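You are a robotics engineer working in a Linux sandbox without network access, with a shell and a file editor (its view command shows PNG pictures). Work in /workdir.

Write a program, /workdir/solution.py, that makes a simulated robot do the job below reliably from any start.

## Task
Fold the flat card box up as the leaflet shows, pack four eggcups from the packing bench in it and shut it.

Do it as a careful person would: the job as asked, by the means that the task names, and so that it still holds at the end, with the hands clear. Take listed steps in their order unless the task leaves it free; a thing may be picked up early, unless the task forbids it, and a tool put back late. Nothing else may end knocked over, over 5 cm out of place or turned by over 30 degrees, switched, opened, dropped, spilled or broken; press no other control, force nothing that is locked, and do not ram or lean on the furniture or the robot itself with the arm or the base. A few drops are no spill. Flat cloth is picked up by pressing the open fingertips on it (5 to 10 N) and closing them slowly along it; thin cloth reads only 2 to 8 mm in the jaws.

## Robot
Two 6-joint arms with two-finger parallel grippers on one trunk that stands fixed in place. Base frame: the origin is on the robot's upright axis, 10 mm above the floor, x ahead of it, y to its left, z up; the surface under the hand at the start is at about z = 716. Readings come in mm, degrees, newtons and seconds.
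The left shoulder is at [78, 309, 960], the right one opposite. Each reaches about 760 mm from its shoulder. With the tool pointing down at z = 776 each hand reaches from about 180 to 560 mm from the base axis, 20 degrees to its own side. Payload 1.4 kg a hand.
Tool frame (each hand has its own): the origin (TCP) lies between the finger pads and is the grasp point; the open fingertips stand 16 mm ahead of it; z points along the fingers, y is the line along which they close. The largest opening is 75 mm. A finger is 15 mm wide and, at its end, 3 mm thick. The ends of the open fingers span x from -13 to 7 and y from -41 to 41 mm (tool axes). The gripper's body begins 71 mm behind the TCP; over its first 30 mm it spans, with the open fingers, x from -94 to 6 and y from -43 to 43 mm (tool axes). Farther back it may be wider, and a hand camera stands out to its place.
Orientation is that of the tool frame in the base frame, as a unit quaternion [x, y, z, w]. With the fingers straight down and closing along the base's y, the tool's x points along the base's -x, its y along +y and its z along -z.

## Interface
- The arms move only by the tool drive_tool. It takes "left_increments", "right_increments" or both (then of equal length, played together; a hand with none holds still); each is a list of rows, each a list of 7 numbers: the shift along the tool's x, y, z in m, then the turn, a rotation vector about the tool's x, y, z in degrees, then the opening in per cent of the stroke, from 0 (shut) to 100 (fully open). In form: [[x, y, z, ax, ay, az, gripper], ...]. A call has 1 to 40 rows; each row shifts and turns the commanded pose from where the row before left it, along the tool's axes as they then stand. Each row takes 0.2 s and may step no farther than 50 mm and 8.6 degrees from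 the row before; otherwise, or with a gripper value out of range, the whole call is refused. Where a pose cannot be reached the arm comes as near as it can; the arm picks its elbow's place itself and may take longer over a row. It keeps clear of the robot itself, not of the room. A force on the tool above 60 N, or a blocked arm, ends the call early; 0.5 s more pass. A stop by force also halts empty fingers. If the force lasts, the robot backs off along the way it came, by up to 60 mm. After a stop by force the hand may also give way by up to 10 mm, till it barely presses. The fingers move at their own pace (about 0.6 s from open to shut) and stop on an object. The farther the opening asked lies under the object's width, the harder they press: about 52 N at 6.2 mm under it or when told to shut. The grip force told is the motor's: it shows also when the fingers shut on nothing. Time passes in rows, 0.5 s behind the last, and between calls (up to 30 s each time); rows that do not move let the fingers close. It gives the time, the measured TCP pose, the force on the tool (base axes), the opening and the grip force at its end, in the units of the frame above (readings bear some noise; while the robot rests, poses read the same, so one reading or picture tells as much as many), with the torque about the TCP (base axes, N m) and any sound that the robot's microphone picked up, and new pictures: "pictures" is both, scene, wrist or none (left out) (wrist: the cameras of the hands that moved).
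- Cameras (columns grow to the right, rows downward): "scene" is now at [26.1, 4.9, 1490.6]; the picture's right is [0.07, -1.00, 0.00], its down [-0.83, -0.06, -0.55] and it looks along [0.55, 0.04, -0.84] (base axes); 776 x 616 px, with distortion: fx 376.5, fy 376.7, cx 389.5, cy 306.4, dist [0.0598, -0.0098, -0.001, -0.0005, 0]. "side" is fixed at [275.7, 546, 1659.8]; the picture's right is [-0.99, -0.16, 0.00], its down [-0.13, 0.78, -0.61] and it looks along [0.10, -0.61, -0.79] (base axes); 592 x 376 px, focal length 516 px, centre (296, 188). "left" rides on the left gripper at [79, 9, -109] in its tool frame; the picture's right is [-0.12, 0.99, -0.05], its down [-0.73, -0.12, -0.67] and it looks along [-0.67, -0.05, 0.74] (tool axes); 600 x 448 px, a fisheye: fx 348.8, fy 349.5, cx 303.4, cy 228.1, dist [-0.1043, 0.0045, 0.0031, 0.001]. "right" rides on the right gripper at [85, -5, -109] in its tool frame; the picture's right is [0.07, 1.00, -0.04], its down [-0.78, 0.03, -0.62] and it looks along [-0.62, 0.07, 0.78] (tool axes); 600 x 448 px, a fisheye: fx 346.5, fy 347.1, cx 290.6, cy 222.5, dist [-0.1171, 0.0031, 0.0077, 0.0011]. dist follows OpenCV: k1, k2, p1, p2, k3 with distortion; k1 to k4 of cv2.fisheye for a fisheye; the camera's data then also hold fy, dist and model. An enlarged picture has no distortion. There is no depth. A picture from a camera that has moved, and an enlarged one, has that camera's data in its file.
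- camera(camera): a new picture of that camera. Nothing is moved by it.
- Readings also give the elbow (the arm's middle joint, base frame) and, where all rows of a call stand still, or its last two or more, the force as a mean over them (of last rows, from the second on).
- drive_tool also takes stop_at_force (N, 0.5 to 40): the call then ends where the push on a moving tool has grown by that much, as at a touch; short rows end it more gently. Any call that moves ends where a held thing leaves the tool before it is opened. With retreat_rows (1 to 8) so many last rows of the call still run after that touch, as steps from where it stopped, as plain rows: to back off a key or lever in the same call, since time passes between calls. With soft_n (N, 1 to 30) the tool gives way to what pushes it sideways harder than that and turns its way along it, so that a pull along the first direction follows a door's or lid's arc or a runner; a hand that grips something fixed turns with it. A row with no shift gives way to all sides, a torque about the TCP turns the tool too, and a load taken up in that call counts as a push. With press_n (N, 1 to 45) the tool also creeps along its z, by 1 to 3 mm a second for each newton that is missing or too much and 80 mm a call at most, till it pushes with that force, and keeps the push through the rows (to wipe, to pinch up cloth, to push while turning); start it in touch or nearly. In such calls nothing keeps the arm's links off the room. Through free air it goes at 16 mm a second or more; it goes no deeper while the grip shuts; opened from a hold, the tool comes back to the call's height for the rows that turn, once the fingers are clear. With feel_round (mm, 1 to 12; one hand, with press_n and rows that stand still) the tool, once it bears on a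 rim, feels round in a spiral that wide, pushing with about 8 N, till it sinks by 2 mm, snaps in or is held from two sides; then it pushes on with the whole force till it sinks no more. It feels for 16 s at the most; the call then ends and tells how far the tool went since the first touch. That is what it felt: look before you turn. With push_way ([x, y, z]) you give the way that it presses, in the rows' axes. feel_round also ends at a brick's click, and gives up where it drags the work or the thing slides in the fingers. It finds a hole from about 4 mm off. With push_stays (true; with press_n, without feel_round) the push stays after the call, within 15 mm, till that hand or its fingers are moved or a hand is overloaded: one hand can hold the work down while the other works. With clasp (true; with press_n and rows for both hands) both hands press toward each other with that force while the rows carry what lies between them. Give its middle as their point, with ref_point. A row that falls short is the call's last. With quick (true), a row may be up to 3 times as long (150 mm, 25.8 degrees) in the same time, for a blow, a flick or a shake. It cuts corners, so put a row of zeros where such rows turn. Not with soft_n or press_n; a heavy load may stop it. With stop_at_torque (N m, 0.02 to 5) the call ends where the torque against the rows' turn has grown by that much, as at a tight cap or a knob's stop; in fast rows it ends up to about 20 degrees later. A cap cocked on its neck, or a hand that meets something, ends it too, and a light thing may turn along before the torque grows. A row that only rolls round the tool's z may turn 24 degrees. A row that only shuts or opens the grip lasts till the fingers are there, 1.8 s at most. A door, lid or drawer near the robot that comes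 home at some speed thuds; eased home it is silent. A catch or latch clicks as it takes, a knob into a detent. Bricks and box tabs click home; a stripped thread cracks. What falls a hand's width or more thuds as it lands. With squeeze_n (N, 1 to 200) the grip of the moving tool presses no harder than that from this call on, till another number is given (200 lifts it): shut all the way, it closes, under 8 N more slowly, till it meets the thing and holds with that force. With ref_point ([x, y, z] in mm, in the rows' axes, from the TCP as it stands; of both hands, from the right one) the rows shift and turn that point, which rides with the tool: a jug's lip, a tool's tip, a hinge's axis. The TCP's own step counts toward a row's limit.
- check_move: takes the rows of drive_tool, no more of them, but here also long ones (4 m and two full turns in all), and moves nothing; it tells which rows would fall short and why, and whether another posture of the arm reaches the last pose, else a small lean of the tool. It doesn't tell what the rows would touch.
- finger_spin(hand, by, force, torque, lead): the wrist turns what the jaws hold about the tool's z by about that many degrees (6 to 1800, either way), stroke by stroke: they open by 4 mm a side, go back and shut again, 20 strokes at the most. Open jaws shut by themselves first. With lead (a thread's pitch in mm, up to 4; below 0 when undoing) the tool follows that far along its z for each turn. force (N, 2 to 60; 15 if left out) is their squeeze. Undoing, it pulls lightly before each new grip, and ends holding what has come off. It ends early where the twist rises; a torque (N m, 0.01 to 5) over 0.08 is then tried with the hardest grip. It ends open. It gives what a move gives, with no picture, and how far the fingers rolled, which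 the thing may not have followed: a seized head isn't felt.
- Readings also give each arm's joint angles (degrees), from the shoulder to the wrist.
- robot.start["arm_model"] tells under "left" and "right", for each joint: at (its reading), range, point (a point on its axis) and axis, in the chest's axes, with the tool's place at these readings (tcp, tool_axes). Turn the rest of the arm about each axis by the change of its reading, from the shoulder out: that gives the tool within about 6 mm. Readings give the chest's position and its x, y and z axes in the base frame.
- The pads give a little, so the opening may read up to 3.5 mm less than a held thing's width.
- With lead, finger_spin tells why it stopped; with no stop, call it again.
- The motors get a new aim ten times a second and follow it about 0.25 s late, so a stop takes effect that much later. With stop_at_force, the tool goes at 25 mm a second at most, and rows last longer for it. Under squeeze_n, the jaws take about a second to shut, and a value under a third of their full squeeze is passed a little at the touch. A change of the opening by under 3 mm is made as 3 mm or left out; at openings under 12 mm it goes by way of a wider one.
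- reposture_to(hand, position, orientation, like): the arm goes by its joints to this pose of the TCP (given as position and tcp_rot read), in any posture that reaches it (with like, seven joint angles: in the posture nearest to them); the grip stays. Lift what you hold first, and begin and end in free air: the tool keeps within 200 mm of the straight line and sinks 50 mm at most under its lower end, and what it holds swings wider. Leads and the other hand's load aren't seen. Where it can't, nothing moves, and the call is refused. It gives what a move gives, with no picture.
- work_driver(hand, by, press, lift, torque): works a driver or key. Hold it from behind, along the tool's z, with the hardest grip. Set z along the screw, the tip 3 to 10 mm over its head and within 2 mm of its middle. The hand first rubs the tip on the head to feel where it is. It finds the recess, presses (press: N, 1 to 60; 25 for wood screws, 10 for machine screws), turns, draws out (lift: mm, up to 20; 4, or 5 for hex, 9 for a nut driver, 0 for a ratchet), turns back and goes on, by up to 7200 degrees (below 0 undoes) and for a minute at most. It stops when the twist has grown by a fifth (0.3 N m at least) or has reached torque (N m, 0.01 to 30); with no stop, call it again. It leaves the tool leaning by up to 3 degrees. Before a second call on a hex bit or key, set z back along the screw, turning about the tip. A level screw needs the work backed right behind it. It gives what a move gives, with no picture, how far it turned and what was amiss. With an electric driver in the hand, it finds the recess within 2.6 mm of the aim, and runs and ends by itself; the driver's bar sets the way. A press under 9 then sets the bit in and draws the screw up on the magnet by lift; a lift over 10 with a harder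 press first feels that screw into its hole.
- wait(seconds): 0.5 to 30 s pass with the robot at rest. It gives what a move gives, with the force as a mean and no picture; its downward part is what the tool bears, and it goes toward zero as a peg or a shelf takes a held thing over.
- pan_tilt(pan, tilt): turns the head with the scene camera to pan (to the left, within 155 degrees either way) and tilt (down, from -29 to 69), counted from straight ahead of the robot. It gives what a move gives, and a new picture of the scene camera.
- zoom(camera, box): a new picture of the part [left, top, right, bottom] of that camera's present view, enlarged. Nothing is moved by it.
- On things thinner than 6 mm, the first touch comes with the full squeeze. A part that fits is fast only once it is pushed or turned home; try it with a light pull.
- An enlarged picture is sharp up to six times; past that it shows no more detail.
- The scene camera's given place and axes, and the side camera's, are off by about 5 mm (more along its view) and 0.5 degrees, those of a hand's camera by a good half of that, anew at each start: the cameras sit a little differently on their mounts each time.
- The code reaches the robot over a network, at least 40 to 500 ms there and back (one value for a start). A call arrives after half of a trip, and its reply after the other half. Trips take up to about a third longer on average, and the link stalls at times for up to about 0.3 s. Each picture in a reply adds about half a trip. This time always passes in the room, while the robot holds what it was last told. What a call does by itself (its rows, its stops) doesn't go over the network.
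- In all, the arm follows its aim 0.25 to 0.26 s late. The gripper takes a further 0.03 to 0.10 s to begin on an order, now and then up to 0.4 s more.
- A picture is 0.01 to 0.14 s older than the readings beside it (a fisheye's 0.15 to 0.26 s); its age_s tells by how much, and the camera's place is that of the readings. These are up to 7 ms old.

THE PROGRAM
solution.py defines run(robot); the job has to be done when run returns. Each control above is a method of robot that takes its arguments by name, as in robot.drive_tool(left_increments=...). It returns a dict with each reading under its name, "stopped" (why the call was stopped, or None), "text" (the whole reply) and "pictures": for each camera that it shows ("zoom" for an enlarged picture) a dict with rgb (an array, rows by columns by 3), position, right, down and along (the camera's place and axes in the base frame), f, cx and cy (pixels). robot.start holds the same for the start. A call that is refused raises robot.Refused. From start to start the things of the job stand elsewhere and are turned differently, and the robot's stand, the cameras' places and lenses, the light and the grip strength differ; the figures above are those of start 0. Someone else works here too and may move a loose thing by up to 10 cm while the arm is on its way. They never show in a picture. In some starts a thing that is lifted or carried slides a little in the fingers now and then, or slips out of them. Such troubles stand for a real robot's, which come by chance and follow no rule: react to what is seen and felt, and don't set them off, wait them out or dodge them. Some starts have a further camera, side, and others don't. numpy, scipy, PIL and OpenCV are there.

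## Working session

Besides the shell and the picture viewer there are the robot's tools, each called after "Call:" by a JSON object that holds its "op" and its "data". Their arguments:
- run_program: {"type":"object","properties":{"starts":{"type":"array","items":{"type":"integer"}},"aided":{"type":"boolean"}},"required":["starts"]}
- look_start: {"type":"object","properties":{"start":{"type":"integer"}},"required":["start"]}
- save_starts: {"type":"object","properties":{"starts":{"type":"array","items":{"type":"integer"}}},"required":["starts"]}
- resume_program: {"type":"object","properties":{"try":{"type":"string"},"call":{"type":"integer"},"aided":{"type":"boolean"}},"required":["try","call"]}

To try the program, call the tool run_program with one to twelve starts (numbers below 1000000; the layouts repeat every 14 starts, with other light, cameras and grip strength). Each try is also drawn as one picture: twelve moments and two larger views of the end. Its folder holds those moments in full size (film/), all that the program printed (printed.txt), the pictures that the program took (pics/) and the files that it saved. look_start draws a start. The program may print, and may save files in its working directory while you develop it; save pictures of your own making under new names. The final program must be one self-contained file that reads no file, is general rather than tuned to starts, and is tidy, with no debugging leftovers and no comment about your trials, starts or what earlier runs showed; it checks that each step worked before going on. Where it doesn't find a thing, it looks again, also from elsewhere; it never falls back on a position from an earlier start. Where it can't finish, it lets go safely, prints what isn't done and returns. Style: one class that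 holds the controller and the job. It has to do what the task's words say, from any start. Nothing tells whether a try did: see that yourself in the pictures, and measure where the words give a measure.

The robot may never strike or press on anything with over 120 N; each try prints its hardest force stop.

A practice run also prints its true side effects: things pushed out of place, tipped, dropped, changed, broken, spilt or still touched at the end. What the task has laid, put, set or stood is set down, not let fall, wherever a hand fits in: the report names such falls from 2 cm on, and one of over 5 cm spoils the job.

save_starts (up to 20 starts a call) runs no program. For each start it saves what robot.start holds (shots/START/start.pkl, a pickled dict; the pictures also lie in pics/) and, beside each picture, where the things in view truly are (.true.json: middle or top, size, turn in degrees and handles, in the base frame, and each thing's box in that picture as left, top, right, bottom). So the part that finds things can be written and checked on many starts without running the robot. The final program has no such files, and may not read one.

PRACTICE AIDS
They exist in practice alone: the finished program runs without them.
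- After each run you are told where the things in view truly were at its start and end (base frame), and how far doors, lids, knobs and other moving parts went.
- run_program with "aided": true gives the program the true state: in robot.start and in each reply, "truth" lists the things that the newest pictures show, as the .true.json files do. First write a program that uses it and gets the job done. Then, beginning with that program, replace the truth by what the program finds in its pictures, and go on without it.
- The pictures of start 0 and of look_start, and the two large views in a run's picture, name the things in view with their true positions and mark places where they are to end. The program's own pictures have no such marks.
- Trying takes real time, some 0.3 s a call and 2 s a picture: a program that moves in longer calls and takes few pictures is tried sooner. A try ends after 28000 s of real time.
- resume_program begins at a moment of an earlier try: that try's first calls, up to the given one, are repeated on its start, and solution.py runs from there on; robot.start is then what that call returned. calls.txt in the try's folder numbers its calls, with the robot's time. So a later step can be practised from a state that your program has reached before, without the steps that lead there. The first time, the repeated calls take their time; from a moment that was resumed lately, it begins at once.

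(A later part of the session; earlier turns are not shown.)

Call:
{"op": "run_program", "data": {"starts": [205,206,207,208,209,210,211,212,213,214,215,216], "aided": true}}

```text
start 205: the program ran to its end; ended at 2211 s after 751 calls; force stops 0; side effects: none; picture: runs/111_start205/film.png
truly, at the start (base frame, mm): flat card box middle [366.0, -256.0, 732.0], turned -177.0 degrees; eggcup middle [470.0, 59.0, 748.0], turned 102.0 degrees; flat card box inside top [366.0, -257.0, 734.0], turned -177.0 degrees; eggcup middle [374.0, 110.0, 748.0], turned 97.0 degrees; eggcup middle [466.0, 178.0, 748.0], turned 179.0 degrees; eggcup middle [345.0, 48.0, 748.0], turned -1.0 degrees; flat card box right front ear middle [254.0, -149.0, 732.0], turned to -0.0 degrees (shut 90.0, open 0.0); flat card box inner wall middle [358.0, -86.0, 732.0], turned to -0.0 degrees (shut 90.0, open 0.0); flat card box wall top middle [359.0, -115.0, 732.0], turned to -0.0 degrees (shut 90.0, open 0.0); flat card box front wall middle [361.0, -144.0, 732.0], turned to -0.0 degrees (shut 90.0, open 0.0); flat card box right side middle [259.0, -261.0, 732.0], turned to -0.0 degrees (shut 90.0, open 0.0); flat card box left front ear middle [468.0, -138.0, 732.0], turned to -0.0 degrees (shut 90.0, open 0.0); flat card box left side middle [473.0, -250.0, 732.0], turned to -0.0 degrees (shut 90.0, open 0.0); flat card box right back ear middle [265.0, -373.0, 732.0], turned to 0.0 degrees (shut 90.0, open 0.0); flat card box back wall middle [372.0, -368.0, 732.0], turned to -0.0 degrees (shut 90.0, open 0.0)
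truly, at the end (base frame, mm): flat card box middle [387.0, -17.0, 732.0], turned 179.0 degrees; eggcup middle [349.0, -51.0, 751.0], turned -163.0 degrees; flat card box inside top [387.0, -19.0, 734.0], turned 179.0 degrees; eggcup middle [414.0, -1.0, 751.0], turned -78.0 degrees; eggcup middle [354.0, 13.0, 751.0], turned 84.0 degrees; eggcup middle [427.0, -56.0, 751.0], turned -23.0 degrees; paperweight middle [348.0, 741.0, 777.0], turned -1.0 degrees; folded green t-shirt middle [301.0, 755.0, 760.0]; folded green t-shirt middle [307.0, 750.0, 740.0]
truly, parts that move: flat card box right front ear turns from 90 (shut) to 0 (open) degrees: -0 at the start, -72.7 to 147.4 on the way, 89.6 at the end; flat card box inner wall turns from 90 (shut) to 0 (open) degrees: -0 at the start, -0.1 to 129.2 on the way, 92.3 at the end; flat card box wall top turns from 90 (shut) to 0 (open) degrees: -0 at the start, -0.3 to 89.3 on the way, 86.9 at the end; flat card box front wall turns from 90 (shut) to 0 (open) degrees: -0 at the start, -0.1 to 90.6 on the way, 89.4 at the end; flat card box right side turns from 90 (shut) to 0 (open) degrees: -0 at the start, -0 to 159 on the way, 89.7 at the end; flat card box left front ear turns from 90 (shut) to 0 (open) degrees: -0 at the start, -27.9 to 149.4 on the way, 89.6 at the end; flat card box left side turns from 90 (shut) to 0 (open) degrees: -0 at the start, -0 to 146.8 on the way, 89.9 at the end; flat card box right back ear turns from 90 (shut) to 0 (open) degrees: 0 at the start, -72.6 to 146.7 on the way, 89.5 at the end

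start 206: the program ran to its end; ended at 1644 s after 663 calls; force stops 0; side effects: none; picture: runs/111_start206/film.png
truly, at the start (base frame, mm): flat card box middle [518.0, -193.0, 729.0], turned 147.0 degrees; eggcup middle [341.0, 7.0, 745.0], turned -51.0 degrees; flat card box inside top [517.0, -194.0, 730.0], turned 147.0 degrees; eggcup middle [386.0, 183.0, 745.0], turned 73.0 degrees; eggcup middle [398.0, 111.0, 745.0], turned -124.0 degrees; eggcup middle [501.0, 56.0, 745.0], turned 161.0 degrees; flat card box right back ear middle [368.0, -230.0, 729.0], turned to 0.0 degrees (shut 90.0, open 0.0); flat card box right side middle [428.0, -135.0, 729.0], turned to -0.0 degrees (shut 90.0, open 0.0); flat card box right lid wing middle [317.0, -329.0, 729.0], turned to 0.0 degrees (shut 90.0, open 0.0); flat card box back wall middle [458.0, -288.0, 729.0], turned to -0.0 degrees (shut 90.0, open 0.0); flat card box lid middle [400.0, -378.0, 729.0], turned to 0.0 degrees (shut 90.0, open 0.0); flat card box right front ear middle [488.0, -40.0, 729.0], turned to -0.0 degrees (shut 90.0, open 0.0); flat card box front wall middle [578.0, -98.0, 729.0], turned to -0.0 degrees (shut 90.0, open 0.0); flat card box left back ear middle [548.0, -345.0, 729.0], turned to 0.0 degrees (shut 90.0, open 0.0); flat card box left side middle [609.0, -250.0, 729.0], turned to -0.0 degrees (shut 90.0, open 0.0); flat card box lid flap middle [345.0, -464.0, 729.0], turned to 0.0 degrees (shut 90.0, open 0.0)
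truly, at the end (base frame, mm): flat card box middle [411.0, 9.0, 729.0], turned 175.0 degrees; eggcup middle [442.0, -28.0, 748.0], turned -169.0 degrees; flat card box inside top [411.0, 7.0, 730.0], turned 175.0 degrees; eggcup middle [375.0, -21.0, 748.0], turned 92.0 degrees; eggcup middle [453.0, 38.0, 748.0], turned -6.0 degrees; eggcup middle [384.0, 47.0, 748.0], turned -81.0 degrees; folded green t-shirt middle [274.0, 749.0, 757.0]; paperweight middle [323.0, 753.0, 774.0], turned 21.0 degrees; folded green t-shirt middle [282.0, 746.0, 737.0]
truly, parts that move: flat card box right back ear turns from 90 (shut) to 0 (open) degrees: 0 at the start, -29 to 143.4 on the way, 89.5 at the end; flat card box right side turns from 90 (shut) to 0 (open) degrees: -0 at the start, -0 to 147.1 on the way, 89.6 at the end; flat card box right lid wing turns from 90 (shut) to 0 (open) degrees: 0 at the start, 0 to 172 on the way, 93.7 at the end; flat card box back wall turns from 90 (shut) to 0 (open) degrees: -0 at the start, -0.9 to 90.5 on the way, 88.2 at the end; flat card box lid turns from 90 (shut) to 0 (open) degrees: 0 at the start, -2.6 to 94.3 on the way, 94.3 at the end; flat card box right front ear turns from 90 (shut) to 0 (open) degrees: -0 at the start, -29.1 to 146.5 on the way, 89.6 at the end; flat card box front wall turns from 90 (shut) to 0 (open) degrees: -0 at the start, -0.2 to 90.6 on the way, 89.5 at the end; flat card box left back ear turns from 90 (shut) to 0 (open) degrees: 0 at the start, -27.9 to 144.5 on the way, 90.2 at the end

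start 207: the program ran to its end; ended at 1843 s after 688 calls; force stops 0; side effects: none; picture: runs/111_start207/film.png
truly, at the start (base frame, mm): flat card box middle [537.0, -54.0, 730.0], turned 161.0 degrees; eggcup middle [539.0, 188.0, 746.0], turned 175.0 degrees; flat card box inside top [536.0, -56.0, 731.0], turned 161.0 degrees; eggcup middle [382.0, 289.0, 746.0], turned 95.0 degrees; eggcup middle [337.0, 107.0, 746.0], turned 27.0 degrees; eggcup middle [458.0, 208.0, 746.0], turned 155.0 degrees; flat card box right back ear middle [400.0, -126.0, 730.0], turned to 0.0 degrees (shut 90.0, open 0.0); flat card box right side middle [435.0, -20.0, 730.0], turned to -0.0 degrees (shut 90.0, open 0.0); flat card box right lid wing middle [374.0, -234.0, 730.0], turned to 0.0 degrees (shut 90.0, open 0.0); flat card box back wall middle [501.0, -161.0, 730.0], turned to -0.0 degrees (shut 90.0, open 0.0); flat card box lid middle [466.0, -262.0, 730.0], turned to 0.0 degrees (shut 90.0, open 0.0); flat card box right front ear middle [472.0, 87.0, 730.0], turned to -0.0 degrees (shut 90.0, open 0.0); flat card box front wall middle [573.0, 52.0, 730.0], turned to -0.0 degrees (shut 90.0, open 0.0); flat card box lid flap middle [433.0, -359.0, 730.0], turned to 0.0 degrees (shut 90.0, open 0.0); flat card box left back ear middle [602.0, -194.0, 730.0], turned to 0.0 degrees (shut 90.0, open 0.0); flat card box wall top middle [582.0, 79.0, 730.0], turned to -0.0 degrees (shut 90.0, open 0.0)
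truly, at the end (base frame, mm): flat card box middle [400.0, 9.0, 730.0], turned -178.0 degrees; eggcup middle [437.0, 35.0, 749.0], turned -105.0 degrees; flat card box inside top [400.0, 7.0, 731.0], turned -178.0 degrees; eggcup middle [438.0, -43.0, 749.0], turned 171.0 degrees; eggcup middle [365.0, 40.0, 749.0], turned 48.0 degrees; folded green t-shirt middle [386.0, 804.0, 758.0]; folded green t-shirt middle [395.0, 803.0, 738.0]; paperweight middle [431.0, 823.0, 774.0], turned 39.0 degrees
truly, parts that move: flat card box right back ear turns from 90 (shut) to 0 (open) degrees: 0 at the start, -61.5 to 152 on the way, 89.5 at the end; flat card box right side turns from 90 (shut) to 0 (open) degrees: -0 at the start, -0 to 155.9 on the way, 89.7 at the end; flat card box right lid wing turns from 90 (shut) to 0 (open) degrees: 0 at the start, 0 to 172 on the way, 94.6 at the end; flat card box back wall turns from 90 (shut) to 0 (open) degrees: -0 at the start, -0.8 to 90.5 on the way, 87.7 at the end; flat card box lid turns from 90 (shut) to 0 (open) degrees: 0 at the start, -2.3 to 94.7 on the way, 94.6 at the end; flat card box right front ear turns from 90 (shut) to 0 (open) degrees: -0 at the start, -61.5 to 146.9 on the way, 89.6 at the end; flat card box front wall turns from 90 (shut) to 0 (open) degrees: -0 at the start, -0.2 to 90.6 on the way, 89.5 at the end; flat card box lid flap turns from 90 (shut) to 0 (open) degrees: 0 at the start, 0 to 111.5 on the way, 85.1 at the end

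start 208: the program ran to its end; ended at 1618 s after 618 calls; force stops 0; side effects: none; picture: runs/111_start208/film.png
truly, at the start (base frame, mm): flat card box middle [460.0, -295.0, 736.0], turned 179.0 degrees; eggcup middle [596.0, 43.0, 752.0], turned -97.0 degrees; flat card box inside top [460.0, -297.0, 738.0], turned 179.0 degrees; eggcup middle [533.0, -37.0, 752.0], turned 137.0 degrees; eggcup middle [334.0, -1.0, 752.0], turned 20.0 degrees; eggcup middle [378.0, 80.0, 752.0], turned 26.0 degrees; flat card box right side middle [353.0, -294.0, 736.0], turned to -0.0 degrees (shut 90.0, open 0.0); flat card box right front ear middle [354.0, -182.0, 736.0], turned to -0.0 degrees (shut 90.0, open 0.0); flat card box front wall middle [461.0, -183.0, 736.0], turned to -0.0 degrees (shut 90.0, open 0.0); flat card box wall top middle [462.0, -154.0, 736.0], turned to -0.0 degrees (shut 90.0, open 0.0); flat card box right back ear middle [352.0, -406.0, 736.0], turned to 0.0 degrees (shut 90.0, open 0.0); flat card box inner wall middle [462.0, -126.0, 736.0], turned to -0.0 degrees (shut 90.0, open 0.0); flat card box back wall middle [459.0, -408.0, 736.0], turned to -0.0 degrees (shut 90.0, open 0.0); flat card box left side middle [568.0, -296.0, 736.0], turned to -0.0 degrees (shut 90.0, open 0.0); flat card box left front ear middle [568.0, -184.0, 736.0], turned to -0.0 degrees (shut 90.0, open 0.0); flat card box left back ear middle [566.0, -408.0, 736.0], turned to 0.0 degrees (shut 90.0, open 0.0)
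truly, at the end (base frame, mm): flat card box middle [373.0, 0.0, 736.0], turned 176.0 degrees; eggcup middle [410.0, -40.0, 755.0], turned 155.0 degrees; flat card box inside top [373.0, -1.0, 738.0], turned 176.0 degrees; eggcup middle [335.0, -35.0, 755.0], turned 37.0 degrees; eggcup middle [415.0, 26.0, 755.0], turned 67.0 degrees; eggcup middle [341.0, 33.0, 755.0], turned -53.0 degrees; paperweight middle [364.0, 765.0, 781.0], turned -41.0 degrees; folded green t-shirt middle [337.0, 805.0, 764.0]; folded green t-shirt middle [339.0, 797.0, 744.0]
truly, parts that move: flat card box right side turns from 90 (shut) to 0 (open) degrees: -0 at the start, -0 to 146.7 on the way, 89.7 at the end; flat card box right front ear turns from 90 (shut) to 0 (open) degrees: -0 at the start, -27.9 to 146.3 on the way, 89.6 at the end; flat card box front wall turns from 90 (shut) to 0 (open) degrees: -0 at the start, -0.1 to 90.6 on the way, 89.5 at the end; flat card box wall top turns from 90 (shut) to 0 (open) degrees: -0 at the start, -0 to 87.3 on the way, 85.9 at the end; flat card box right back ear turns from 90 (shut) to 0 (open) degrees: 0 at the start, -27.9 to 146.9 on the way, 89.4 at the end; flat card box inner wall turns from 90 (shut) to 0 (open) degrees: -0 at the start, -0 to 125.9 on the way, 93.3 at the end; flat card box back wall turns from 90 (shut) to 0 (open) degrees: -0 at the start, -0.4 to 90.5 on the way, 87.7 at the end; flat card box left side turns from 90 (shut) to 0 (open) degrees: -0 at the start, -0 to 155 on the way, 89.1 at the end

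start 209: the program ran to its end; ended at 1796 s after 680 calls; force stops 0; side effects: none; picture: runs/111_start209/film.png
truly, at the start (base frame, mm): flat card box middle [487.0, -184.0, 732.0], turned -170.0 degrees; eggcup middle [511.0, 118.0, 747.0], turned 149.0 degrees; flat card box inside top [487.0, -186.0, 733.0], turned -170.0 degrees; eggcup middle [407.0, 168.0, 747.0], turned 98.0 degrees; eggcup middle [422.0, 57.0, 747.0], turned 38.0 degrees; eggcup middle [669.0, 99.0, 747.0], turned -159.0 degrees; flat card box right front ear middle [362.0, -92.0, 732.0], turned to -0.0 degrees (shut 90.0, open 0.0); flat card box right side middle [381.0, -203.0, 732.0], turned to 0.0 degrees (shut 90.0, open 0.0); flat card box front wall middle [467.0, -73.0, 732.0], turned to -0.0 degrees (shut 90.0, open 0.0); flat card box inner wall middle [457.0, -17.0, 732.0], turned to -0.0 degrees (shut 90.0, open 0.0); flat card box wall top middle [462.0, -45.0, 732.0], turned to -0.0 degrees (shut 90.0, open 0.0); flat card box right back ear middle [401.0, -313.0, 732.0], turned to 0.0 degrees (shut 90.0, open 0.0); flat card box back wall middle [507.0, -294.0, 732.0], turned to -0.0 degrees (shut 90.0, open 0.0); flat card box left front ear middle [572.0, -54.0, 732.0], turned to -0.0 degrees (shut 90.0, open 0.0); flat card box left side middle [592.0, -165.0, 732.0], turned to -0.0 degrees (shut 90.0, open 0.0); flat card box right lid wing middle [431.0, -420.0, 732.0], turned to 0.0 degrees (shut 90.0, open 0.0)
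truly, at the end (base frame, mm): flat card box middle [435.0, -8.0, 732.0], turned -179.0 degrees; eggcup middle [475.0, 22.0, 750.0], turned -157.0 degrees; flat card box inside top [435.0, -10.0, 733.0], turned -179.0 degrees; eggcup middle [472.0, -46.0, 750.0], turned 165.0 degrees; eggcup middle [399.0, -46.0, 750.0], turned 68.0 degrees; eggcup middle [400.0, 22.0, 750.0], turned 129.0 degrees; paperweight middle [418.0, 745.0, 776.0], turned -36.0 degrees; folded green t-shirt middle [389.0, 785.0, 760.0]; folded green t-shirt middle [391.0, 776.0, 740.0]
truly, parts that move: flat card box right front ear turns from 90 (shut) to 0 (open) degrees: -0 at the start, -68.5 to 146.3 on the way, 89.6 at the end; flat card box right side turns from 90 (shut) to 0 (open) degrees: 0 at the start, 0 to 157.8 on the way, 89.7 at the end; flat card box front wall turns from 90 (shut) to 0 (open) degrees: -0 at the start, -0.1 to 90.6 on the way, 89.5 at the end; flat card box inner wall turns from 90 (shut) to 0 (open) degrees: -0 at the start, -0 to 124.9 on the way, 96.3 at the end; flat card box wall top turns from 90 (shut) to 0 (open) degrees: -0 at the start, -0.3 to 83.9 on the way, 82.8 at the end; flat card box right back ear turns from 90 (shut) to 0 (open) degrees: 0 at the start, -68.4 to 146.9 on the way, 89.5 at the end; flat card box back wall turns from 90 (shut) to 0 (open) degrees: -0 at the start, -1.1 to 90.5 on the way, 87.7 at the end; flat card box left front ear turns from 90 (shut) to 0 (open) degrees: -0 at the start, -29.7 to 145.1 on the way, 89.6 at the end

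start 210: the program ran to its end; ended at 1745 s after 638 calls; force stops 0; side effects: none; picture: runs/111_start210/film.png
truly, at the start (base frame, mm): flat card box middle [380.0, -240.0, 717.0], turned 163.0 degrees; eggcup middle [298.0, 67.0, 732.0], turned -6.0 degrees; flat card box inside top [379.0, -241.0, 718.0], turned 163.0 degrees; eggcup middle [331.0, 156.0, 732.0], turned 34.0 degrees; eggcup middle [510.0, 174.0, 732.0], turned -155.0 degrees; eggcup middle [404.0, 65.0, 732.0], turned 135.0 degrees; flat card box right front ear middle [310.0, -101.0, 717.0], turned to -0.0 degrees (shut 90.0, open 0.0); flat card box right side middle [277.0, -208.0, 717.0], turned to -0.0 degrees (shut 90.0, open 0.0); flat card box front wall middle [412.0, -132.0, 717.0], turned to -0.0 degrees (shut 90.0, open 0.0); flat card box wall top middle [421.0, -105.0, 717.0], turned to -0.0 degrees (shut 90.0, open 0.0); flat card box inner wall middle [429.0, -77.0, 717.0], turned to -0.0 degrees (shut 90.0, open 0.0); flat card box right back ear middle [245.0, -315.0, 717.0], turned to 0.0 degrees (shut 90.0, open 0.0); flat card box back wall middle [347.0, -347.0, 717.0], turned to -0.0 degrees (shut 90.0, open 0.0); flat card box left front ear middle [515.0, -163.0, 717.0], turned to -0.0 degrees (shut 90.0, open 0.0); flat card box left side middle [482.0, -271.0, 717.0], turned to -0.0 degrees (shut 90.0, open 0.0); flat card box left back ear middle [449.0, -378.0, 717.0], turned to 0.0 degrees (shut 90.0, open 0.0)
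truly, at the end (base frame, mm): flat card box middle [392.0, 8.0, 717.0], turned 177.0 degrees; eggcup middle [350.0, -26.0, 735.0], turned -169.0 degrees; flat card box inside top [392.0, 6.0, 718.0], turned 177.0 degrees; eggcup middle [433.0, 37.0, 735.0], turned 171.0 degrees; eggcup middle [427.0, -30.0, 735.0], turned 65.0 degrees; eggcup middle [358.0, 41.0, 735.0], turned 40.0 degrees; paperweight middle [386.0, 797.0, 761.0], turned -19.0 degrees; folded green t-shirt middle [346.0, 827.0, 745.0]; folded green t-shirt middle [351.0, 820.0, 725.0]; saucer middle [561.0, 712.0, 728.0], turned 27.0 degrees
truly, parts that move: flat card box right front ear turns from 90 (shut) to 0 (open) degrees: -0 at the start, -72.3 to 147 on the way, 89.6 at the end; flat card box right side turns from 90 (shut) to 0 (open) degrees: -0 at the start, -0 to 158.9 on the way, 89.7 at the end; flat card box front wall turns from 90 (shut) to 0 (open) degrees: -0 at the start, -0.1 to 90.6 on the way, 89.5 at the end; flat card box wall top turns from 90 (shut) to 0 (open) degrees: -0 at the start, -0 to 87.3 on the way, 85.7 at the end; flat card box inner wall turns from 90 (shut) to 0 (open) degrees: -0 at the start, -0 to 130.5 on the way, 93.5 at the end; flat card box right back ear turns from 90 (shut) to 0 (open) degrees: 0 at the start, -72.2 to 146.8 on the way, 89.5 at the end; flat card box back wall turns from 90 (shut) to 0 (open) degrees: -0 at the start, -1 to 90.5 on the way, 87.7 at the end; flat card box left front ear turns from 90 (shut) to 0 (open) degrees: -0 at the start, -39.2 to 147.2 on the way, 89.6 at the end

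start 211: the program ran to its end; ended at 1772 s after 657 calls; force stops 0; side effects: none; picture: runs/111_start211/film.png
truly, at the start (base frame, mm): flat card box middle [502.0, -292.0, 727.0], turned 178.0 degrees; eggcup middle [479.0, 212.0, 742.0], turned 57.0 degrees; flat card box inside top [502.0, -293.0, 729.0], turned 178.0 degrees; eggcup middle [606.0, 88.0, 742.0], turned -120.0 degrees; eggcup middle [367.0, 42.0, 742.0], turned 15.0 degrees; eggcup middle [595.0, -27.0, 742.0], turned 171.0 degrees; flat card box right front ear middle [399.0, -175.0, 727.0], turned to -0.0 degrees (shut 90.0, open 0.0); flat card box right side middle [395.0, -288.0, 727.0], turned to -0.0 degrees (shut 90.0, open 0.0); flat card box front wall middle [506.0, -179.0, 727.0], turned to -0.0 degrees (shut 90.0, open 0.0); flat card box wall top middle [507.0, -151.0, 727.0], turned to -0.0 degrees (shut 90.0, open 0.0); flat card box inner wall middle [508.0, -122.0, 727.0], turned to -0.0 degrees (shut 90.0, open 0.0); flat card box right back ear middle [391.0, -399.0, 727.0], turned to 0.0 degrees (shut 90.0, open 0.0); flat card box back wall middle [498.0, -404.0, 727.0], turned to -0.0 degrees (shut 90.0, open 0.0); flat card box left front ear middle [613.0, -183.0, 727.0], turned to -0.0 degrees (shut 90.0, open 0.0); flat card box left side middle [609.0, -296.0, 727.0], turned to -0.0 degrees (shut 90.0, open 0.0); flat card box right lid wing middle [397.0, -511.0, 727.0], turned to 0.0 degrees (shut 90.0, open 0.0)
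truly, at the end (base frame, mm): flat card box middle [405.0, -17.0, 727.0], turned -179.0 degrees; eggcup middle [443.0, -54.0, 745.0], turned -160.0 degrees; flat card box inside top [405.0, -19.0, 729.0], turned -179.0 degrees; eggcup middle [440.0, 19.0, 745.0], turned 118.0 degrees; eggcup middle [371.0, 11.0, 745.0], turned 64.0 degrees; eggcup middle [375.0, -54.0, 745.0], turned -102.0 degrees; folded green t-shirt middle [283.0, 816.0, 755.0]; paperweight middle [333.0, 810.0, 772.0], turned 12.0 degrees; folded green t-shirt middle [291.0, 812.0, 735.0]
truly, parts that move: flat card box right front ear turns from 90 (shut) to 0 (open) degrees: -0 at the start, -69.4 to 147 on the way, 89.6 at the end; flat card box right side turns from 90 (shut) to 0 (open) degrees: -0 at the start, -0 to 158 on the way, 89.7 at the end; flat card box front wall turns from 90 (shut) to 0 (open) degrees: -0 at the start, -0.1 to 90.5 on the way, 89.4 at the end; flat card box wall top turns from 90 (shut) to 0 (open) degrees: -0 at the start, -0.3 to 89.9 on the way, 88.4 at the end; flat card box inner wall turns from 90 (shut) to 0 (open) degrees: -0 at the start, -0 to 126.2 on the way, 90.8 at the end; flat card box right back ear turns from 90 (shut) to 0 (open) degrees: 0 at the start, -69.3 to 147.3 on the way, 89.5 at the end; flat card box back wall turns from 90 (shut) to 0 (open) degrees: -0 at the start, -1.2 to 90.5 on the way, 87.7 at the end; flat card box left front ear turns from 90 (shut) to 0 (open) degrees: -0 at the start, -31.3 to 150.2 on the way, 89.6 at the end

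start 212: the program ran to its end; ended at 1787 s after 723 calls; force stops 0; side effects: none; picture: runs/111_start212/film.png
truly, at the start (base frame, mm): flat card box middle [516.0, -275.0, 723.0], turned -163.0 degrees; eggcup middle [452.0, 43.0, 738.0], turned 128.0 degrees; flat card box inside top [516.0, -276.0, 724.0], turned -163.0 degrees; eggcup middle [344.0, 107.0, 738.0], turned 99.0 degrees; eggcup middle [565.0, 139.0, 738.0], turned -137.0 degrees; eggcup middle [380.0, -12.0, 738.0], turned -2.0 degrees; flat card box right front ear middle [380.0, -199.0, 723.0], turned to -0.0 degrees (shut 90.0, open 0.0); flat card box wall top middle [474.0, -140.0, 723.0], turned to -0.0 degrees (shut 90.0, open 0.0); flat card box inner wall middle [465.0, -113.0, 723.0], turned to -0.0 degrees (shut 90.0, open 0.0); flat card box front wall middle [482.0, -168.0, 723.0], turned to -0.0 degrees (shut 90.0, open 0.0); flat card box right side middle [413.0, -307.0, 723.0], turned to -0.0 degrees (shut 90.0, open 0.0); flat card box left front ear middle [584.0, -135.0, 723.0], turned to -0.0 degrees (shut 90.0, open 0.0); flat card box right back ear middle [447.0, -413.0, 723.0], turned to 0.0 degrees (shut 90.0, open 0.0); flat card box left side middle [618.0, -243.0, 723.0], turned to -0.0 degrees (shut 90.0, open 0.0); flat card box back wall middle [549.0, -382.0, 723.0], turned to -0.0 degrees (shut 90.0, open 0.0); flat card box left back ear middle [651.0, -350.0, 723.0], turned to 0.0 degrees (shut 90.0, open 0.0)
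truly, at the end (base frame, mm): flat card box middle [431.0, 13.0, 723.0], turned -157.0 degrees; eggcup middle [462.0, 85.0, 741.0], turned 36.0 degrees; flat card box inside top [432.0, 12.0, 724.0], turned -157.0 degrees; eggcup middle [509.0, -24.0, 741.0], turned -176.0 degrees; eggcup middle [490.0, 21.0, 741.0], turned 78.0 degrees; eggcup middle [611.0, 55.0, 738.0], turned 99.0 degrees; paperweight middle [301.0, 673.0, 767.0], turned -51.0 degrees; folded green t-shirt middle [284.0, 720.0, 751.0]; folded green t-shirt middle [284.0, 711.0, 731.0]
truly, parts that move: flat card box right front ear turns from 90 (shut) to 0 (open) degrees: -0 at the start, -68.9 to 152.5 on the way, 89.6 at the end; flat card box wall top turns from 90 (shut) to 0 (open) degrees: -0 at the start, -0.2 to 85.5 on the way, 75.9 at the end; flat card box inner wall turns from 90 (shut) to 0 (open) degrees: -0 at the start, -0.1 to 132 on the way, 103.1 at the end; flat card box front wall turns from 90 (shut) to 0 (open) degrees: -0 at the start, -0.1 to 90.6 on the way, 89.6 at the end; flat card box right side turns from 90 (shut) to 0 (open) degrees: -0 at the start, -0 to 157.9 on the way, 89.6 at the end; flat card box left front ear turns from 90 (shut) to 0 (open) degrees: -0 at the start, -55.7 to 148.9 on the way, 89.9 at the end; flat card box right back ear turns from 90 (shut) to 0 (open) degrees: 0 at the start, -68.8 to 145.8 on the way, 83.4 at the end; flat card box left side turns from 90 (shut) to 0 (open) degrees: -0 at the start, -0 to 155 on the way, 88.4 at the end

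start 213: the program ran to its end; ended at 1706 s after 622 calls; force stops 0; side effects: none; picture: runs/111_start213/film.png
truly, at the start (base frame, mm): flat card box middle [494.0, -183.0, 720.0], turned -155.0 degrees; eggcup middle [444.0, 238.0, 736.0], turned 50.0 degrees; flat card box inside top [494.0, -184.0, 722.0], turned -155.0 degrees; eggcup middle [379.0, 94.0, 736.0], turned 10.0 degrees; eggcup middle [639.0, 196.0, 736.0], turned -111.0 degrees; eggcup middle [530.0, 103.0, 736.0], turned -171.0 degrees; flat card box right front ear middle [349.0, -126.0, 720.0], turned to -0.0 degrees (shut 90.0, open 0.0); flat card box right side middle [397.0, -228.0, 720.0], turned to -0.0 degrees (shut 90.0, open 0.0); flat card box wall top middle [434.0, -55.0, 720.0], turned to -0.0 degrees (shut 90.0, open 0.0); flat card box front wall middle [446.0, -81.0, 720.0], turned to -0.0 degrees (shut 90.0, open 0.0); flat card box inner wall middle [422.0, -29.0, 720.0], turned to -0.0 degrees (shut 90.0, open 0.0); flat card box right back ear middle [444.0, -329.0, 720.0], turned to 0.0 degrees (shut 90.0, open 0.0); flat card box left front ear middle [543.0, -36.0, 720.0], turned to -0.0 degrees (shut 90.0, open 0.0); flat card box back wall middle [541.0, -285.0, 720.0], turned to -0.0 degrees (shut 90.0, open 0.0); flat card box left side middle [591.0, -137.0, 720.0], turned to -0.0 degrees (shut 90.0, open 0.0)
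truly, at the end (base frame, mm): flat card box middle [398.0, -15.0, 720.0], turned 178.0 degrees; eggcup middle [436.0, 16.0, 739.0], turned -159.0 degrees; flat card box inside top [398.0, -17.0, 722.0], turned 178.0 degrees; eggcup middle [357.0, -50.0, 739.0], turned 39.0 degrees; eggcup middle [432.0, -53.0, 739.0], turned 55.0 degrees; eggcup middle [362.0, 18.0, 739.0], turned -96.0 degrees; paperweight middle [292.0, 732.0, 764.0], turned -45.0 degrees; folded green t-shirt middle [268.0, 775.0, 748.0]; folded green t-shirt middle [269.0, 766.0, 728.0]
truly, parts that move: flat card box right front ear turns from 90 (shut) to 0 (open) degrees: -0 at the start, -48.5 to 145.5 on the way, 89.6 at the end; flat card box right side turns from 90 (shut) to 0 (open) degrees: -0 at the start, -0 to 152.1 on the way, 89.6 at the end; flat card box wall top turns from 90 (shut) to 0 (open) degrees: -0 at the start, -0 to 84.4 on the way, 83.8 at the end; flat card box front wall turns from 90 (shut) to 0 (open) degrees: -0 at the start, -0.1 to 90.6 on the way, 89.5 at the end; flat card box inner wall turns from 90 (shut) to 0 (open) degrees: -0 at the start, -0 to 126.4 on the way, 95.4 at the end; flat card box right back ear turns from 90 (shut) to 0 (open) degrees: 0 at the start, -48.4 to 144.6 on the way, 89.9 at the end; flat card box left front ear turns from 90 (shut) to 0 (open) degrees: -0 at the start, -55.3 to 145.4 on the way, 89.6 at the end; flat card box back wall turns from 90 (shut) to 0 (open) degrees: -0 at the start, -1.4 to 90.5 on the way, 88.5 at the end

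start 214: the program ran to its end; ended at 1320 s after 525 calls; force stops 0; side effects: none; picture: runs/111_start214/film.png
truly, at the start (base frame, mm): flat card box middle [351.0, -161.0, 718.0], turned 171.0 degrees; eggcup middle [532.0, 34.0, 735.0], turned -174.0 degrees; flat card box inside top [351.0, -163.0, 720.0], turned 171.0 degrees; eggcup middle [316.0, 134.0, 735.0], turned 69.0 degrees; eggcup middle [448.0, 103.0, 735.0], turned 138.0 degrees; eggcup middle [262.0, 31.0, 735.0], turned -32.0 degrees; flat card box back wall middle [334.0, -272.0, 718.0], turned to -0.0 degrees (shut 90.0, open 0.0); flat card box left side middle [457.0, -178.0, 718.0], turned to -0.0 degrees (shut 90.0, open 0.0); flat card box right side middle [245.0, -144.0, 718.0], turned to -0.0 degrees (shut 90.0, open 0.0); flat card box front wall middle [369.0, -50.0, 718.0], turned to -0.0 degrees (shut 90.0, open 0.0); flat card box left back ear middle [440.0, -288.0, 718.0], turned to 0.0 degrees (shut 90.0, open 0.0); flat card box right back ear middle [228.0, -255.0, 718.0], turned to 0.0 degrees (shut 90.0, open 0.0); flat card box wall top middle [373.0, -22.0, 718.0], turned to -0.0 degrees (shut 90.0, open 0.0); flat card box left front ear middle [474.0, -66.0, 718.0], turned to -0.0 degrees (shut 90.0, open 0.0); flat card box right front ear middle [263.0, -33.0, 718.0], turned to -0.0 degrees (shut 90.0, open 0.0); flat card box inner wall middle [377.0, 7.0, 718.0], turned to -0.0 degrees (shut 90.0, open 0.0)
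truly, at the end (base frame, mm): flat card box middle [456.0, -150.0, 718.0], turned -167.0 degrees; eggcup middle [399.0, 359.0, 735.0], turned -129.0 degrees; flat card box inside top [456.0, -152.0, 720.0], turned -167.0 degrees; eggcup middle [321.0, 365.0, 735.0], turned -177.0 degrees; eggcup middle [478.0, 361.0, 735.0], turned 113.0 degrees; eggcup middle [588.0, 300.0, 735.0], turned 12.0 degrees; paperweight middle [307.0, 731.0, 763.0], turned -19.0 degrees; folded green t-shirt middle [267.0, 758.0, 746.0]; folded green t-shirt middle [271.0, 751.0, 726.0]; flat card box right lid wing middle [413.0, -389.0, 718.0], turned to 0.3 degrees (shut 90.0, open 0.0); flat card box right back ear middle [378.0, -284.0, 718.0], turned to 0.0 degrees (shut 90.0, open 0.0); flat card box lid flap middle [530.0, -463.0, 718.0], turned to 0.0 degrees (shut 90.0, open 0.0); saucer middle [519.0, 743.0, 729.0], turned -32.0 degrees; flat card box lid middle [507.0, -363.0, 718.0], turned to 0.0 degrees (shut 90.0, open 0.0)
truly, parts that move: flat card box back wall turns from 90 (shut) to 0 (open) degrees: -0 at the start, -0.1 to 0.3 on the way, 0 at the end; flat card box left side turns from 90 (shut) to 0 (open) degrees: -0 at the start, -0 to 90.9 on the way, 52 at the end; flat card box right side turns from 90 (shut) to 0 (open) degrees: -0 at the start, -0 to 0.8 on the way, 0.7 at the end; flat card box front wall turns from 90 (shut) to 0 (open) degrees: -0 at the start, -0.1 to 0.1 on the way, -0.1 at the end; flat card box left back ear turns from 90 (shut) to 0 (open) degrees: 0 at the start, 0 to 0.2 on the way, 0.2 at the end; flat card box right back ear turns from 90 (shut) to 0 (open) degrees: 0 at the start, 0 to 0.1 on the way, 0 at the end; flat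 card box wall top turns from 90 (shut) to 0 (open) degrees: -0 at the start, -0.2 to 6.4 on the way, 0.2 at the end; flat card box left front ear turns from 90 (shut) to 0 (open) degrees: -0 at the start, -0 to -0 on the way, -0 at the end

start 215: the program ran to its end; ended at 1858 s after 734 calls; force stops 0; side effects: none; picture: runs/111_start215/film.png
truly, at the start (base frame, mm): flat card box middle [358.0, -174.0, 717.0], turned -148.0 degrees; eggcup middle [311.0, 59.0, 733.0], turned -15.0 degrees; flat card box inside top [359.0, -175.0, 718.0], turned -148.0 degrees; eggcup middle [422.0, 51.0, 733.0], turned 126.0 degrees; eggcup middle [281.0, 148.0, 733.0], turned 67.0 degrees; eggcup middle [370.0, 160.0, 733.0], turned -125.0 degrees; flat card box front wall middle [299.0, -78.0, 717.0], turned to -0.0 degrees (shut 90.0, open 0.0); flat card box wall top middle [284.0, -54.0, 717.0], turned to -0.0 degrees (shut 90.0, open 0.0); flat card box inner wall middle [269.0, -29.0, 717.0], turned to -0.0 degrees (shut 90.0, open 0.0); flat card box left front ear middle [390.0, -22.0, 717.0], turned to -0.0 degrees (shut 90.0, open 0.0); flat card box right front ear middle [208.0, -134.0, 717.0], turned to -0.0 degrees (shut 90.0, open 0.0); flat card box left side middle [449.0, -117.0, 717.0], turned to -0.0 degrees (shut 90.0, open 0.0); flat card box right side middle [267.0, -230.0, 717.0], turned to 0.0 degrees (shut 90.0, open 0.0); flat card box back wall middle [417.0, -269.0, 717.0], turned to -0.0 degrees (shut 90.0, open 0.0); flat card box left back ear middle [508.0, -212.0, 717.0], turned to 0.0 degrees (shut 90.0, open 0.0); flat card box right back ear middle [326.0, -325.0, 717.0], turned to 0.0 degrees (shut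 90.0, open 0.0)
truly, at the end (base frame, mm): flat card box middle [372.0, 29.0, 717.0], turned -173.0 degrees; eggcup middle [380.0, 82.0, 736.0], turned -34.0 degrees; flat card box inside top [372.0, 27.0, 718.0], turned -173.0 degrees; eggcup middle [402.0, 39.0, 736.0], turned -128.0 degrees; eggcup middle [342.0, 30.0, 736.0], turned 27.0 degrees; eggcup middle [329.0, 76.0, 736.0], turned 116.0 degrees; folded green t-shirt middle [143.0, 785.0, 745.0]; saucer middle [428.0, 740.0, 728.0], turned 53.0 degrees
truly, parts that move: flat card box front wall turns from 90 (shut) to 0 (open) degrees: -0 at the start, -0.1 to 90.6 on the way, 89.7 at the end; flat card box wall top turns from 90 (shut) to 0 (open) degrees: -0 at the start, -1 to 82.5 on the way, 74.2 at the end; flat card box inner wall turns from 90 (shut) to 0 (open) degrees: -0 at the start, -0 to 127.5 on the way, 104.7 at the end; flat card box left front ear turns from 90 (shut) to 0 (open) degrees: -0 at the start, -29.3 to 148.5 on the way, 90 at the end; flat card box right front ear turns from 90 (shut) to 0 (open) degrees: -0 at the start, -72.4 to 149.1 on the way, 90 at the end; flat card box left side turns from 90 (shut) to 0 (open) degrees: -0 at the start, -0 to 147.1 on the way, 88.1 at the end; flat card box right side turns from 90 (shut) to 0 (open) degrees: 0 at the start, 0 to 159 on the way, 88.1 at the end; flat card box back wall turns from 90 (shut) to 0 (open) degrees: -0 at the start, -0.9 to 78 on the way, 41.1 at the end

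start 216: the program ran to its end; ended at 1918 s after 682 calls; force stops 0; side effects: none; picture: runs/111_start216/film.png
truly, at the start (base frame, mm): flat card box middle [439.0, -276.0, 720.0], turned -158.0 degrees; eggcup middle [508.0, -35.0, 735.0], turned 118.0 degrees; flat card box inside top [439.0, -278.0, 722.0], turned -158.0 degrees; eggcup middle [390.0, 91.0, 735.0], turned 72.0 degrees; eggcup middle [507.0, 83.0, 735.0], turned -160.0 degrees; eggcup middle [368.0, -44.0, 735.0], turned -20.0 degrees; flat card box right side middle [339.0, -317.0, 720.0], turned to -0.0 degrees (shut 90.0, open 0.0); flat card box right front ear middle [297.0, -213.0, 720.0], turned to -0.0 degrees (shut 90.0, open 0.0); flat card box front wall middle [396.0, -172.0, 720.0], turned to -0.0 degrees (shut 90.0, open 0.0); flat card box right back ear middle [382.0, -420.0, 720.0], turned to 0.0 degrees (shut 90.0, open 0.0); flat card box wall top middle [385.0, -146.0, 720.0], turned to -0.0 degrees (shut 90.0, open 0.0); flat card box back wall middle [481.0, -380.0, 720.0], turned to -0.0 degrees (shut 90.0, open 0.0); flat card box inner wall middle [374.0, -119.0, 720.0], turned to -0.0 degrees (shut 90.0, open 0.0); paperweight middle [355.0, 709.0, 765.0], turned -6.0 degrees; flat card box left side middle [538.0, -235.0, 720.0], turned to -0.0 degrees (shut 90.0, open 0.0); flat card box left front ear middle [495.0, -131.0, 720.0], turned to -0.0 degrees (shut 90.0, open 0.0)
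truly, at the end (base frame, mm): flat card box middle [393.0, -6.0, 720.0], turned 180.0 degrees; eggcup middle [361.0, -44.0, 738.0], turned 119.0 degrees; flat card box inside top [393.0, -8.0, 722.0], turned 180.0 degrees; eggcup middle [445.0, -57.0, 738.0], turned 100.0 degrees; eggcup middle [363.0, 29.0, 738.0], turned 12.0 degrees; paperweight middle [355.0, 709.0, 765.0], turned -6.0 degrees; folded green t-shirt middle [309.0, 727.0, 748.0]; folded green t-shirt middle [315.0, 721.0, 728.0]
truly, parts that move: flat card box right side turns from 90 (shut) to 0 (open) degrees: -0 at the start, -0 to 158.3 on the way, 89.1 at the end; flat card box right front ear turns from 90 (shut) to 0 (open) degrees: -0 at the start, -70.1 to 148.4 on the way, 89.6 at the end; flat card box front wall turns from 90 (shut) to 0 (open) degrees: -0 at the start, -0.1 to 90.6 on the way, 89.6 at the end; flat card box right back ear turns from 90 (shut) to 0 (open) degrees: 0 at the start, -70.1 to 146.3 on the way, 89.4 at the end; flat card box wall top turns from 90 (shut) to 0 (open) degrees: -0 at the start, -0 to 88.6 on the way, 76.7 at the end; flat card box back wall turns from 90 (shut) to 0 (open) degrees: -0 at the start, -1 to 90.5 on the way, 86.7 at the end; flat card box inner wall turns from 90 (shut) to 0 (open) degrees: -0 at the start, -0 to 127.9 on the way, 102.3 at the end; flat card box left side turns from 90 (shut) to 0 (open) degrees: -0 at the start, -0 to 146.9 on the way, 88.5 at the end
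```

```bash
cd /workdir; for d in runs/111_*; do echo "## ${d##*start} $(grep -o 'checkpoint [a-z_]*' $d/log.txt | tail -1)"; grep -E 'PRINT|GAVE|Error|thud|False|LOST|seek|fallen|RESEAT' $d/log.txt | cut -c1-135 | uniq -c | head -12; done
```

```text
## 205 checkpoint shut
      1 52 carry [477. 185.] [328. 360.] False
      1    RESEAT [54.5 33.1 -0. ]
      1 646 carry [465.  32.] [446.5  30.2] False
      1    RESEAT [57.4 54.2  0. ]
      1    RESEAT [ 57.5 -35.3  -0. ]
      1 670 carry [479. -20.] [458.2 -25.8] False
      1 673 LOOK s0/357 [415.8   3.7  11. ] err [ 32.8  62.7 -29. ] LOST
      1 674 LOOK s0/198 [415.8   3.7  11. ] err [ 32.8  62.7 -29. ] back=6() LOST
      1    RESEAT [15.5 45.8  0. ]
## 206 checkpoint shut
      1 49 carry [394. 111.] [598. 294.] False
      1 60 carry [383. 183.] [598. 282.] False
      1    RESEAT [ 55.  -33.8   0. ]
## 207 checkpoint shut
      1 525 LOOK s0/346 [391.3  -4.1  -0.7] err [-1.7 -7.1 -0.7] LOST
      1    RESEAT [52.3 31.9  0. ]
      1 581 carry [446.  30.] [429.6  29.6] False
      1    RESEAT [52.4 29.2 -0. ]
      1 591 carry [435.  37.] [418.5  37.6] False
      1    RESEAT [51.  27.1  0. ]
      1 601 carry [420.  44.] [404.6  45.5] False
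      1    RESEAT [26.9 51.7  0. ]
      1    RESEAT [ 54.2 -41.6   0. ]
      1 625 carry [452. -25.] [433.4 -23.2] False
## 208 checkpoint shut
      1 41 carry [538. -43.] [574. 300.] False
      1    RESEAT [-48.4 -40.    0. ]
## 209 checkpoint shut
      1    RESEAT [-46.1 -35.4   0. ]
## 210 checkpoint shut
      1    RESEAT [-46.4 -37.9  -0. ]
## 211 checkpoint shut
      1    RESEAT [51.8 29.1  0. ]
      1    RESEAT [ 56.9 -34.8  -0. ]
      1 606 carry [657. 355.] [401.4  15.8] False
## 212 checkpoint lift_lid
      1    RESEAT [54.8 33.1  0. ]
      1 585 carry [447.  26.] [428.2  24.6] False
      1    RESEAT [54.4 41.   0. ]
      1 PRINT While trying to set the four eggcups in the box: a move was cut short: left hand out of reach, approached as far as the arm can @
      1    RESEAT [ 55.4 -37.    0. ]
      1    RESEAT [56.5 53.2  0. ]
      1 620 carry [468.  46.] [443.8  27.9] False
      1    RESEAT [55.9 54.2  0. ]
      1 632 carry [461.  69.] [441.5  45.5] False
      1    RESEAT [56.1 53.1  0. ]
      1 644 carry [459.  81.] [440.5  57.5] False
      1    RESEAT [51.9 52.7 -0. ]
## 213 checkpoint shut
      1 528 carry [327. 382.] [430.2 -50.6] False
      1    RESEAT [-46.5 -38.6   0. ]
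## 214 checkpoint gauge_arms
      1 191 LOOK l0/134 [390.   -7.9   2.2] err [-9.  25.7 -3.8] inner=8(0) LOST
      1 PRINT While folding the inner: the box is not where it was @ ['act', 'prise']
      1 207 LOOK l0/154 [406.4 -30.5   5.7] err [-5.  28.5 -1.3] LOST
      1 PRINT While folding the inner: the box is not where it was @ ['act', 'prise']
      1 229 LOOK l0/149 [430.7 -77.    7.8] err [-9.9 32.6 -2.4] LOST
      1 PRINT While folding the inner: the box is not where it was @ ['act', 'prise']
      1 245 LOOK l0/151 [ 448.7 -105.5   10. ] err [-5.3 33.5 -2. ] LOST
      1 PRINT While folding the inner: the box is not where it was @ ['act', 'prise']
      1 PRINT While trying to lift the blank's edges off the bench: the inner does not stay folded @ ['break_creases', 'break_crease', 'fold']
      1 271 LOOK l0/133 [388.1  -8.5   1.9] err [-7.1 25.5 -3. ] inner=8(1) LOST
      1 PRINT While folding the inner: the box is not where it was @ ['act', 'prise']
      1 293 LOOK l0/153 [414.1 -51.2   6.1] err [-11.9  39.4  -1.9] LOST
## 215 checkpoint pack
      1    RESEAT [53.4 31.  -0. ]
      1 569 carry [425.  28.] [407.6  28.7] False
      1    RESEAT [ 55.1 -39.9  -0. ]
      1 PRINT While trying to set the four eggcups in the box: a move was cut short: left hand out of reach, approached as far as the arm can @
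      1    RESEAT [55.8 11.9 -0. ]
      1 590 carry [430.  14.] [407.   29.1] False
      1    RESEAT [ 51.6 -64.1  -0. ]
      1 600 carry [439. -63.] [419.2 -38.8] False
      1    RESEAT [ 55.9 -17.9   0. ]
      1 610 carry [442. -20.] [416.4  26.2] False
      1    RESEAT [55.7 13.3  0. ]
      1 620 carry [422.  -3.] [399.5  11. ] False
## 216 checkpoint shut
      1    RESEAT [56.6 34.4 -0. ]
      1 572 carry [449.  34.] [428.3  31.4] False
      1    RESEAT [57.3 53.8 -0. ]
      1 584 carry [440.  60.] [421.4  35. ] False
      1    RESEAT [56.3 54.3 -0. ]
      1 596 carry [441.  84.] [425.6  57.2] False
      1    RESEAT [56.4 54.1 -0. ]
      1 608 carry [448. 105.] [432.2  78.6] False
      1    RESEAT [57.5 54.1 -0. ]
      1 620 carry [435. 134.] [422.7 104.9] False
      1 PRINT While trying to shut the lid: the lid does not stay shut @ ['shut']
```

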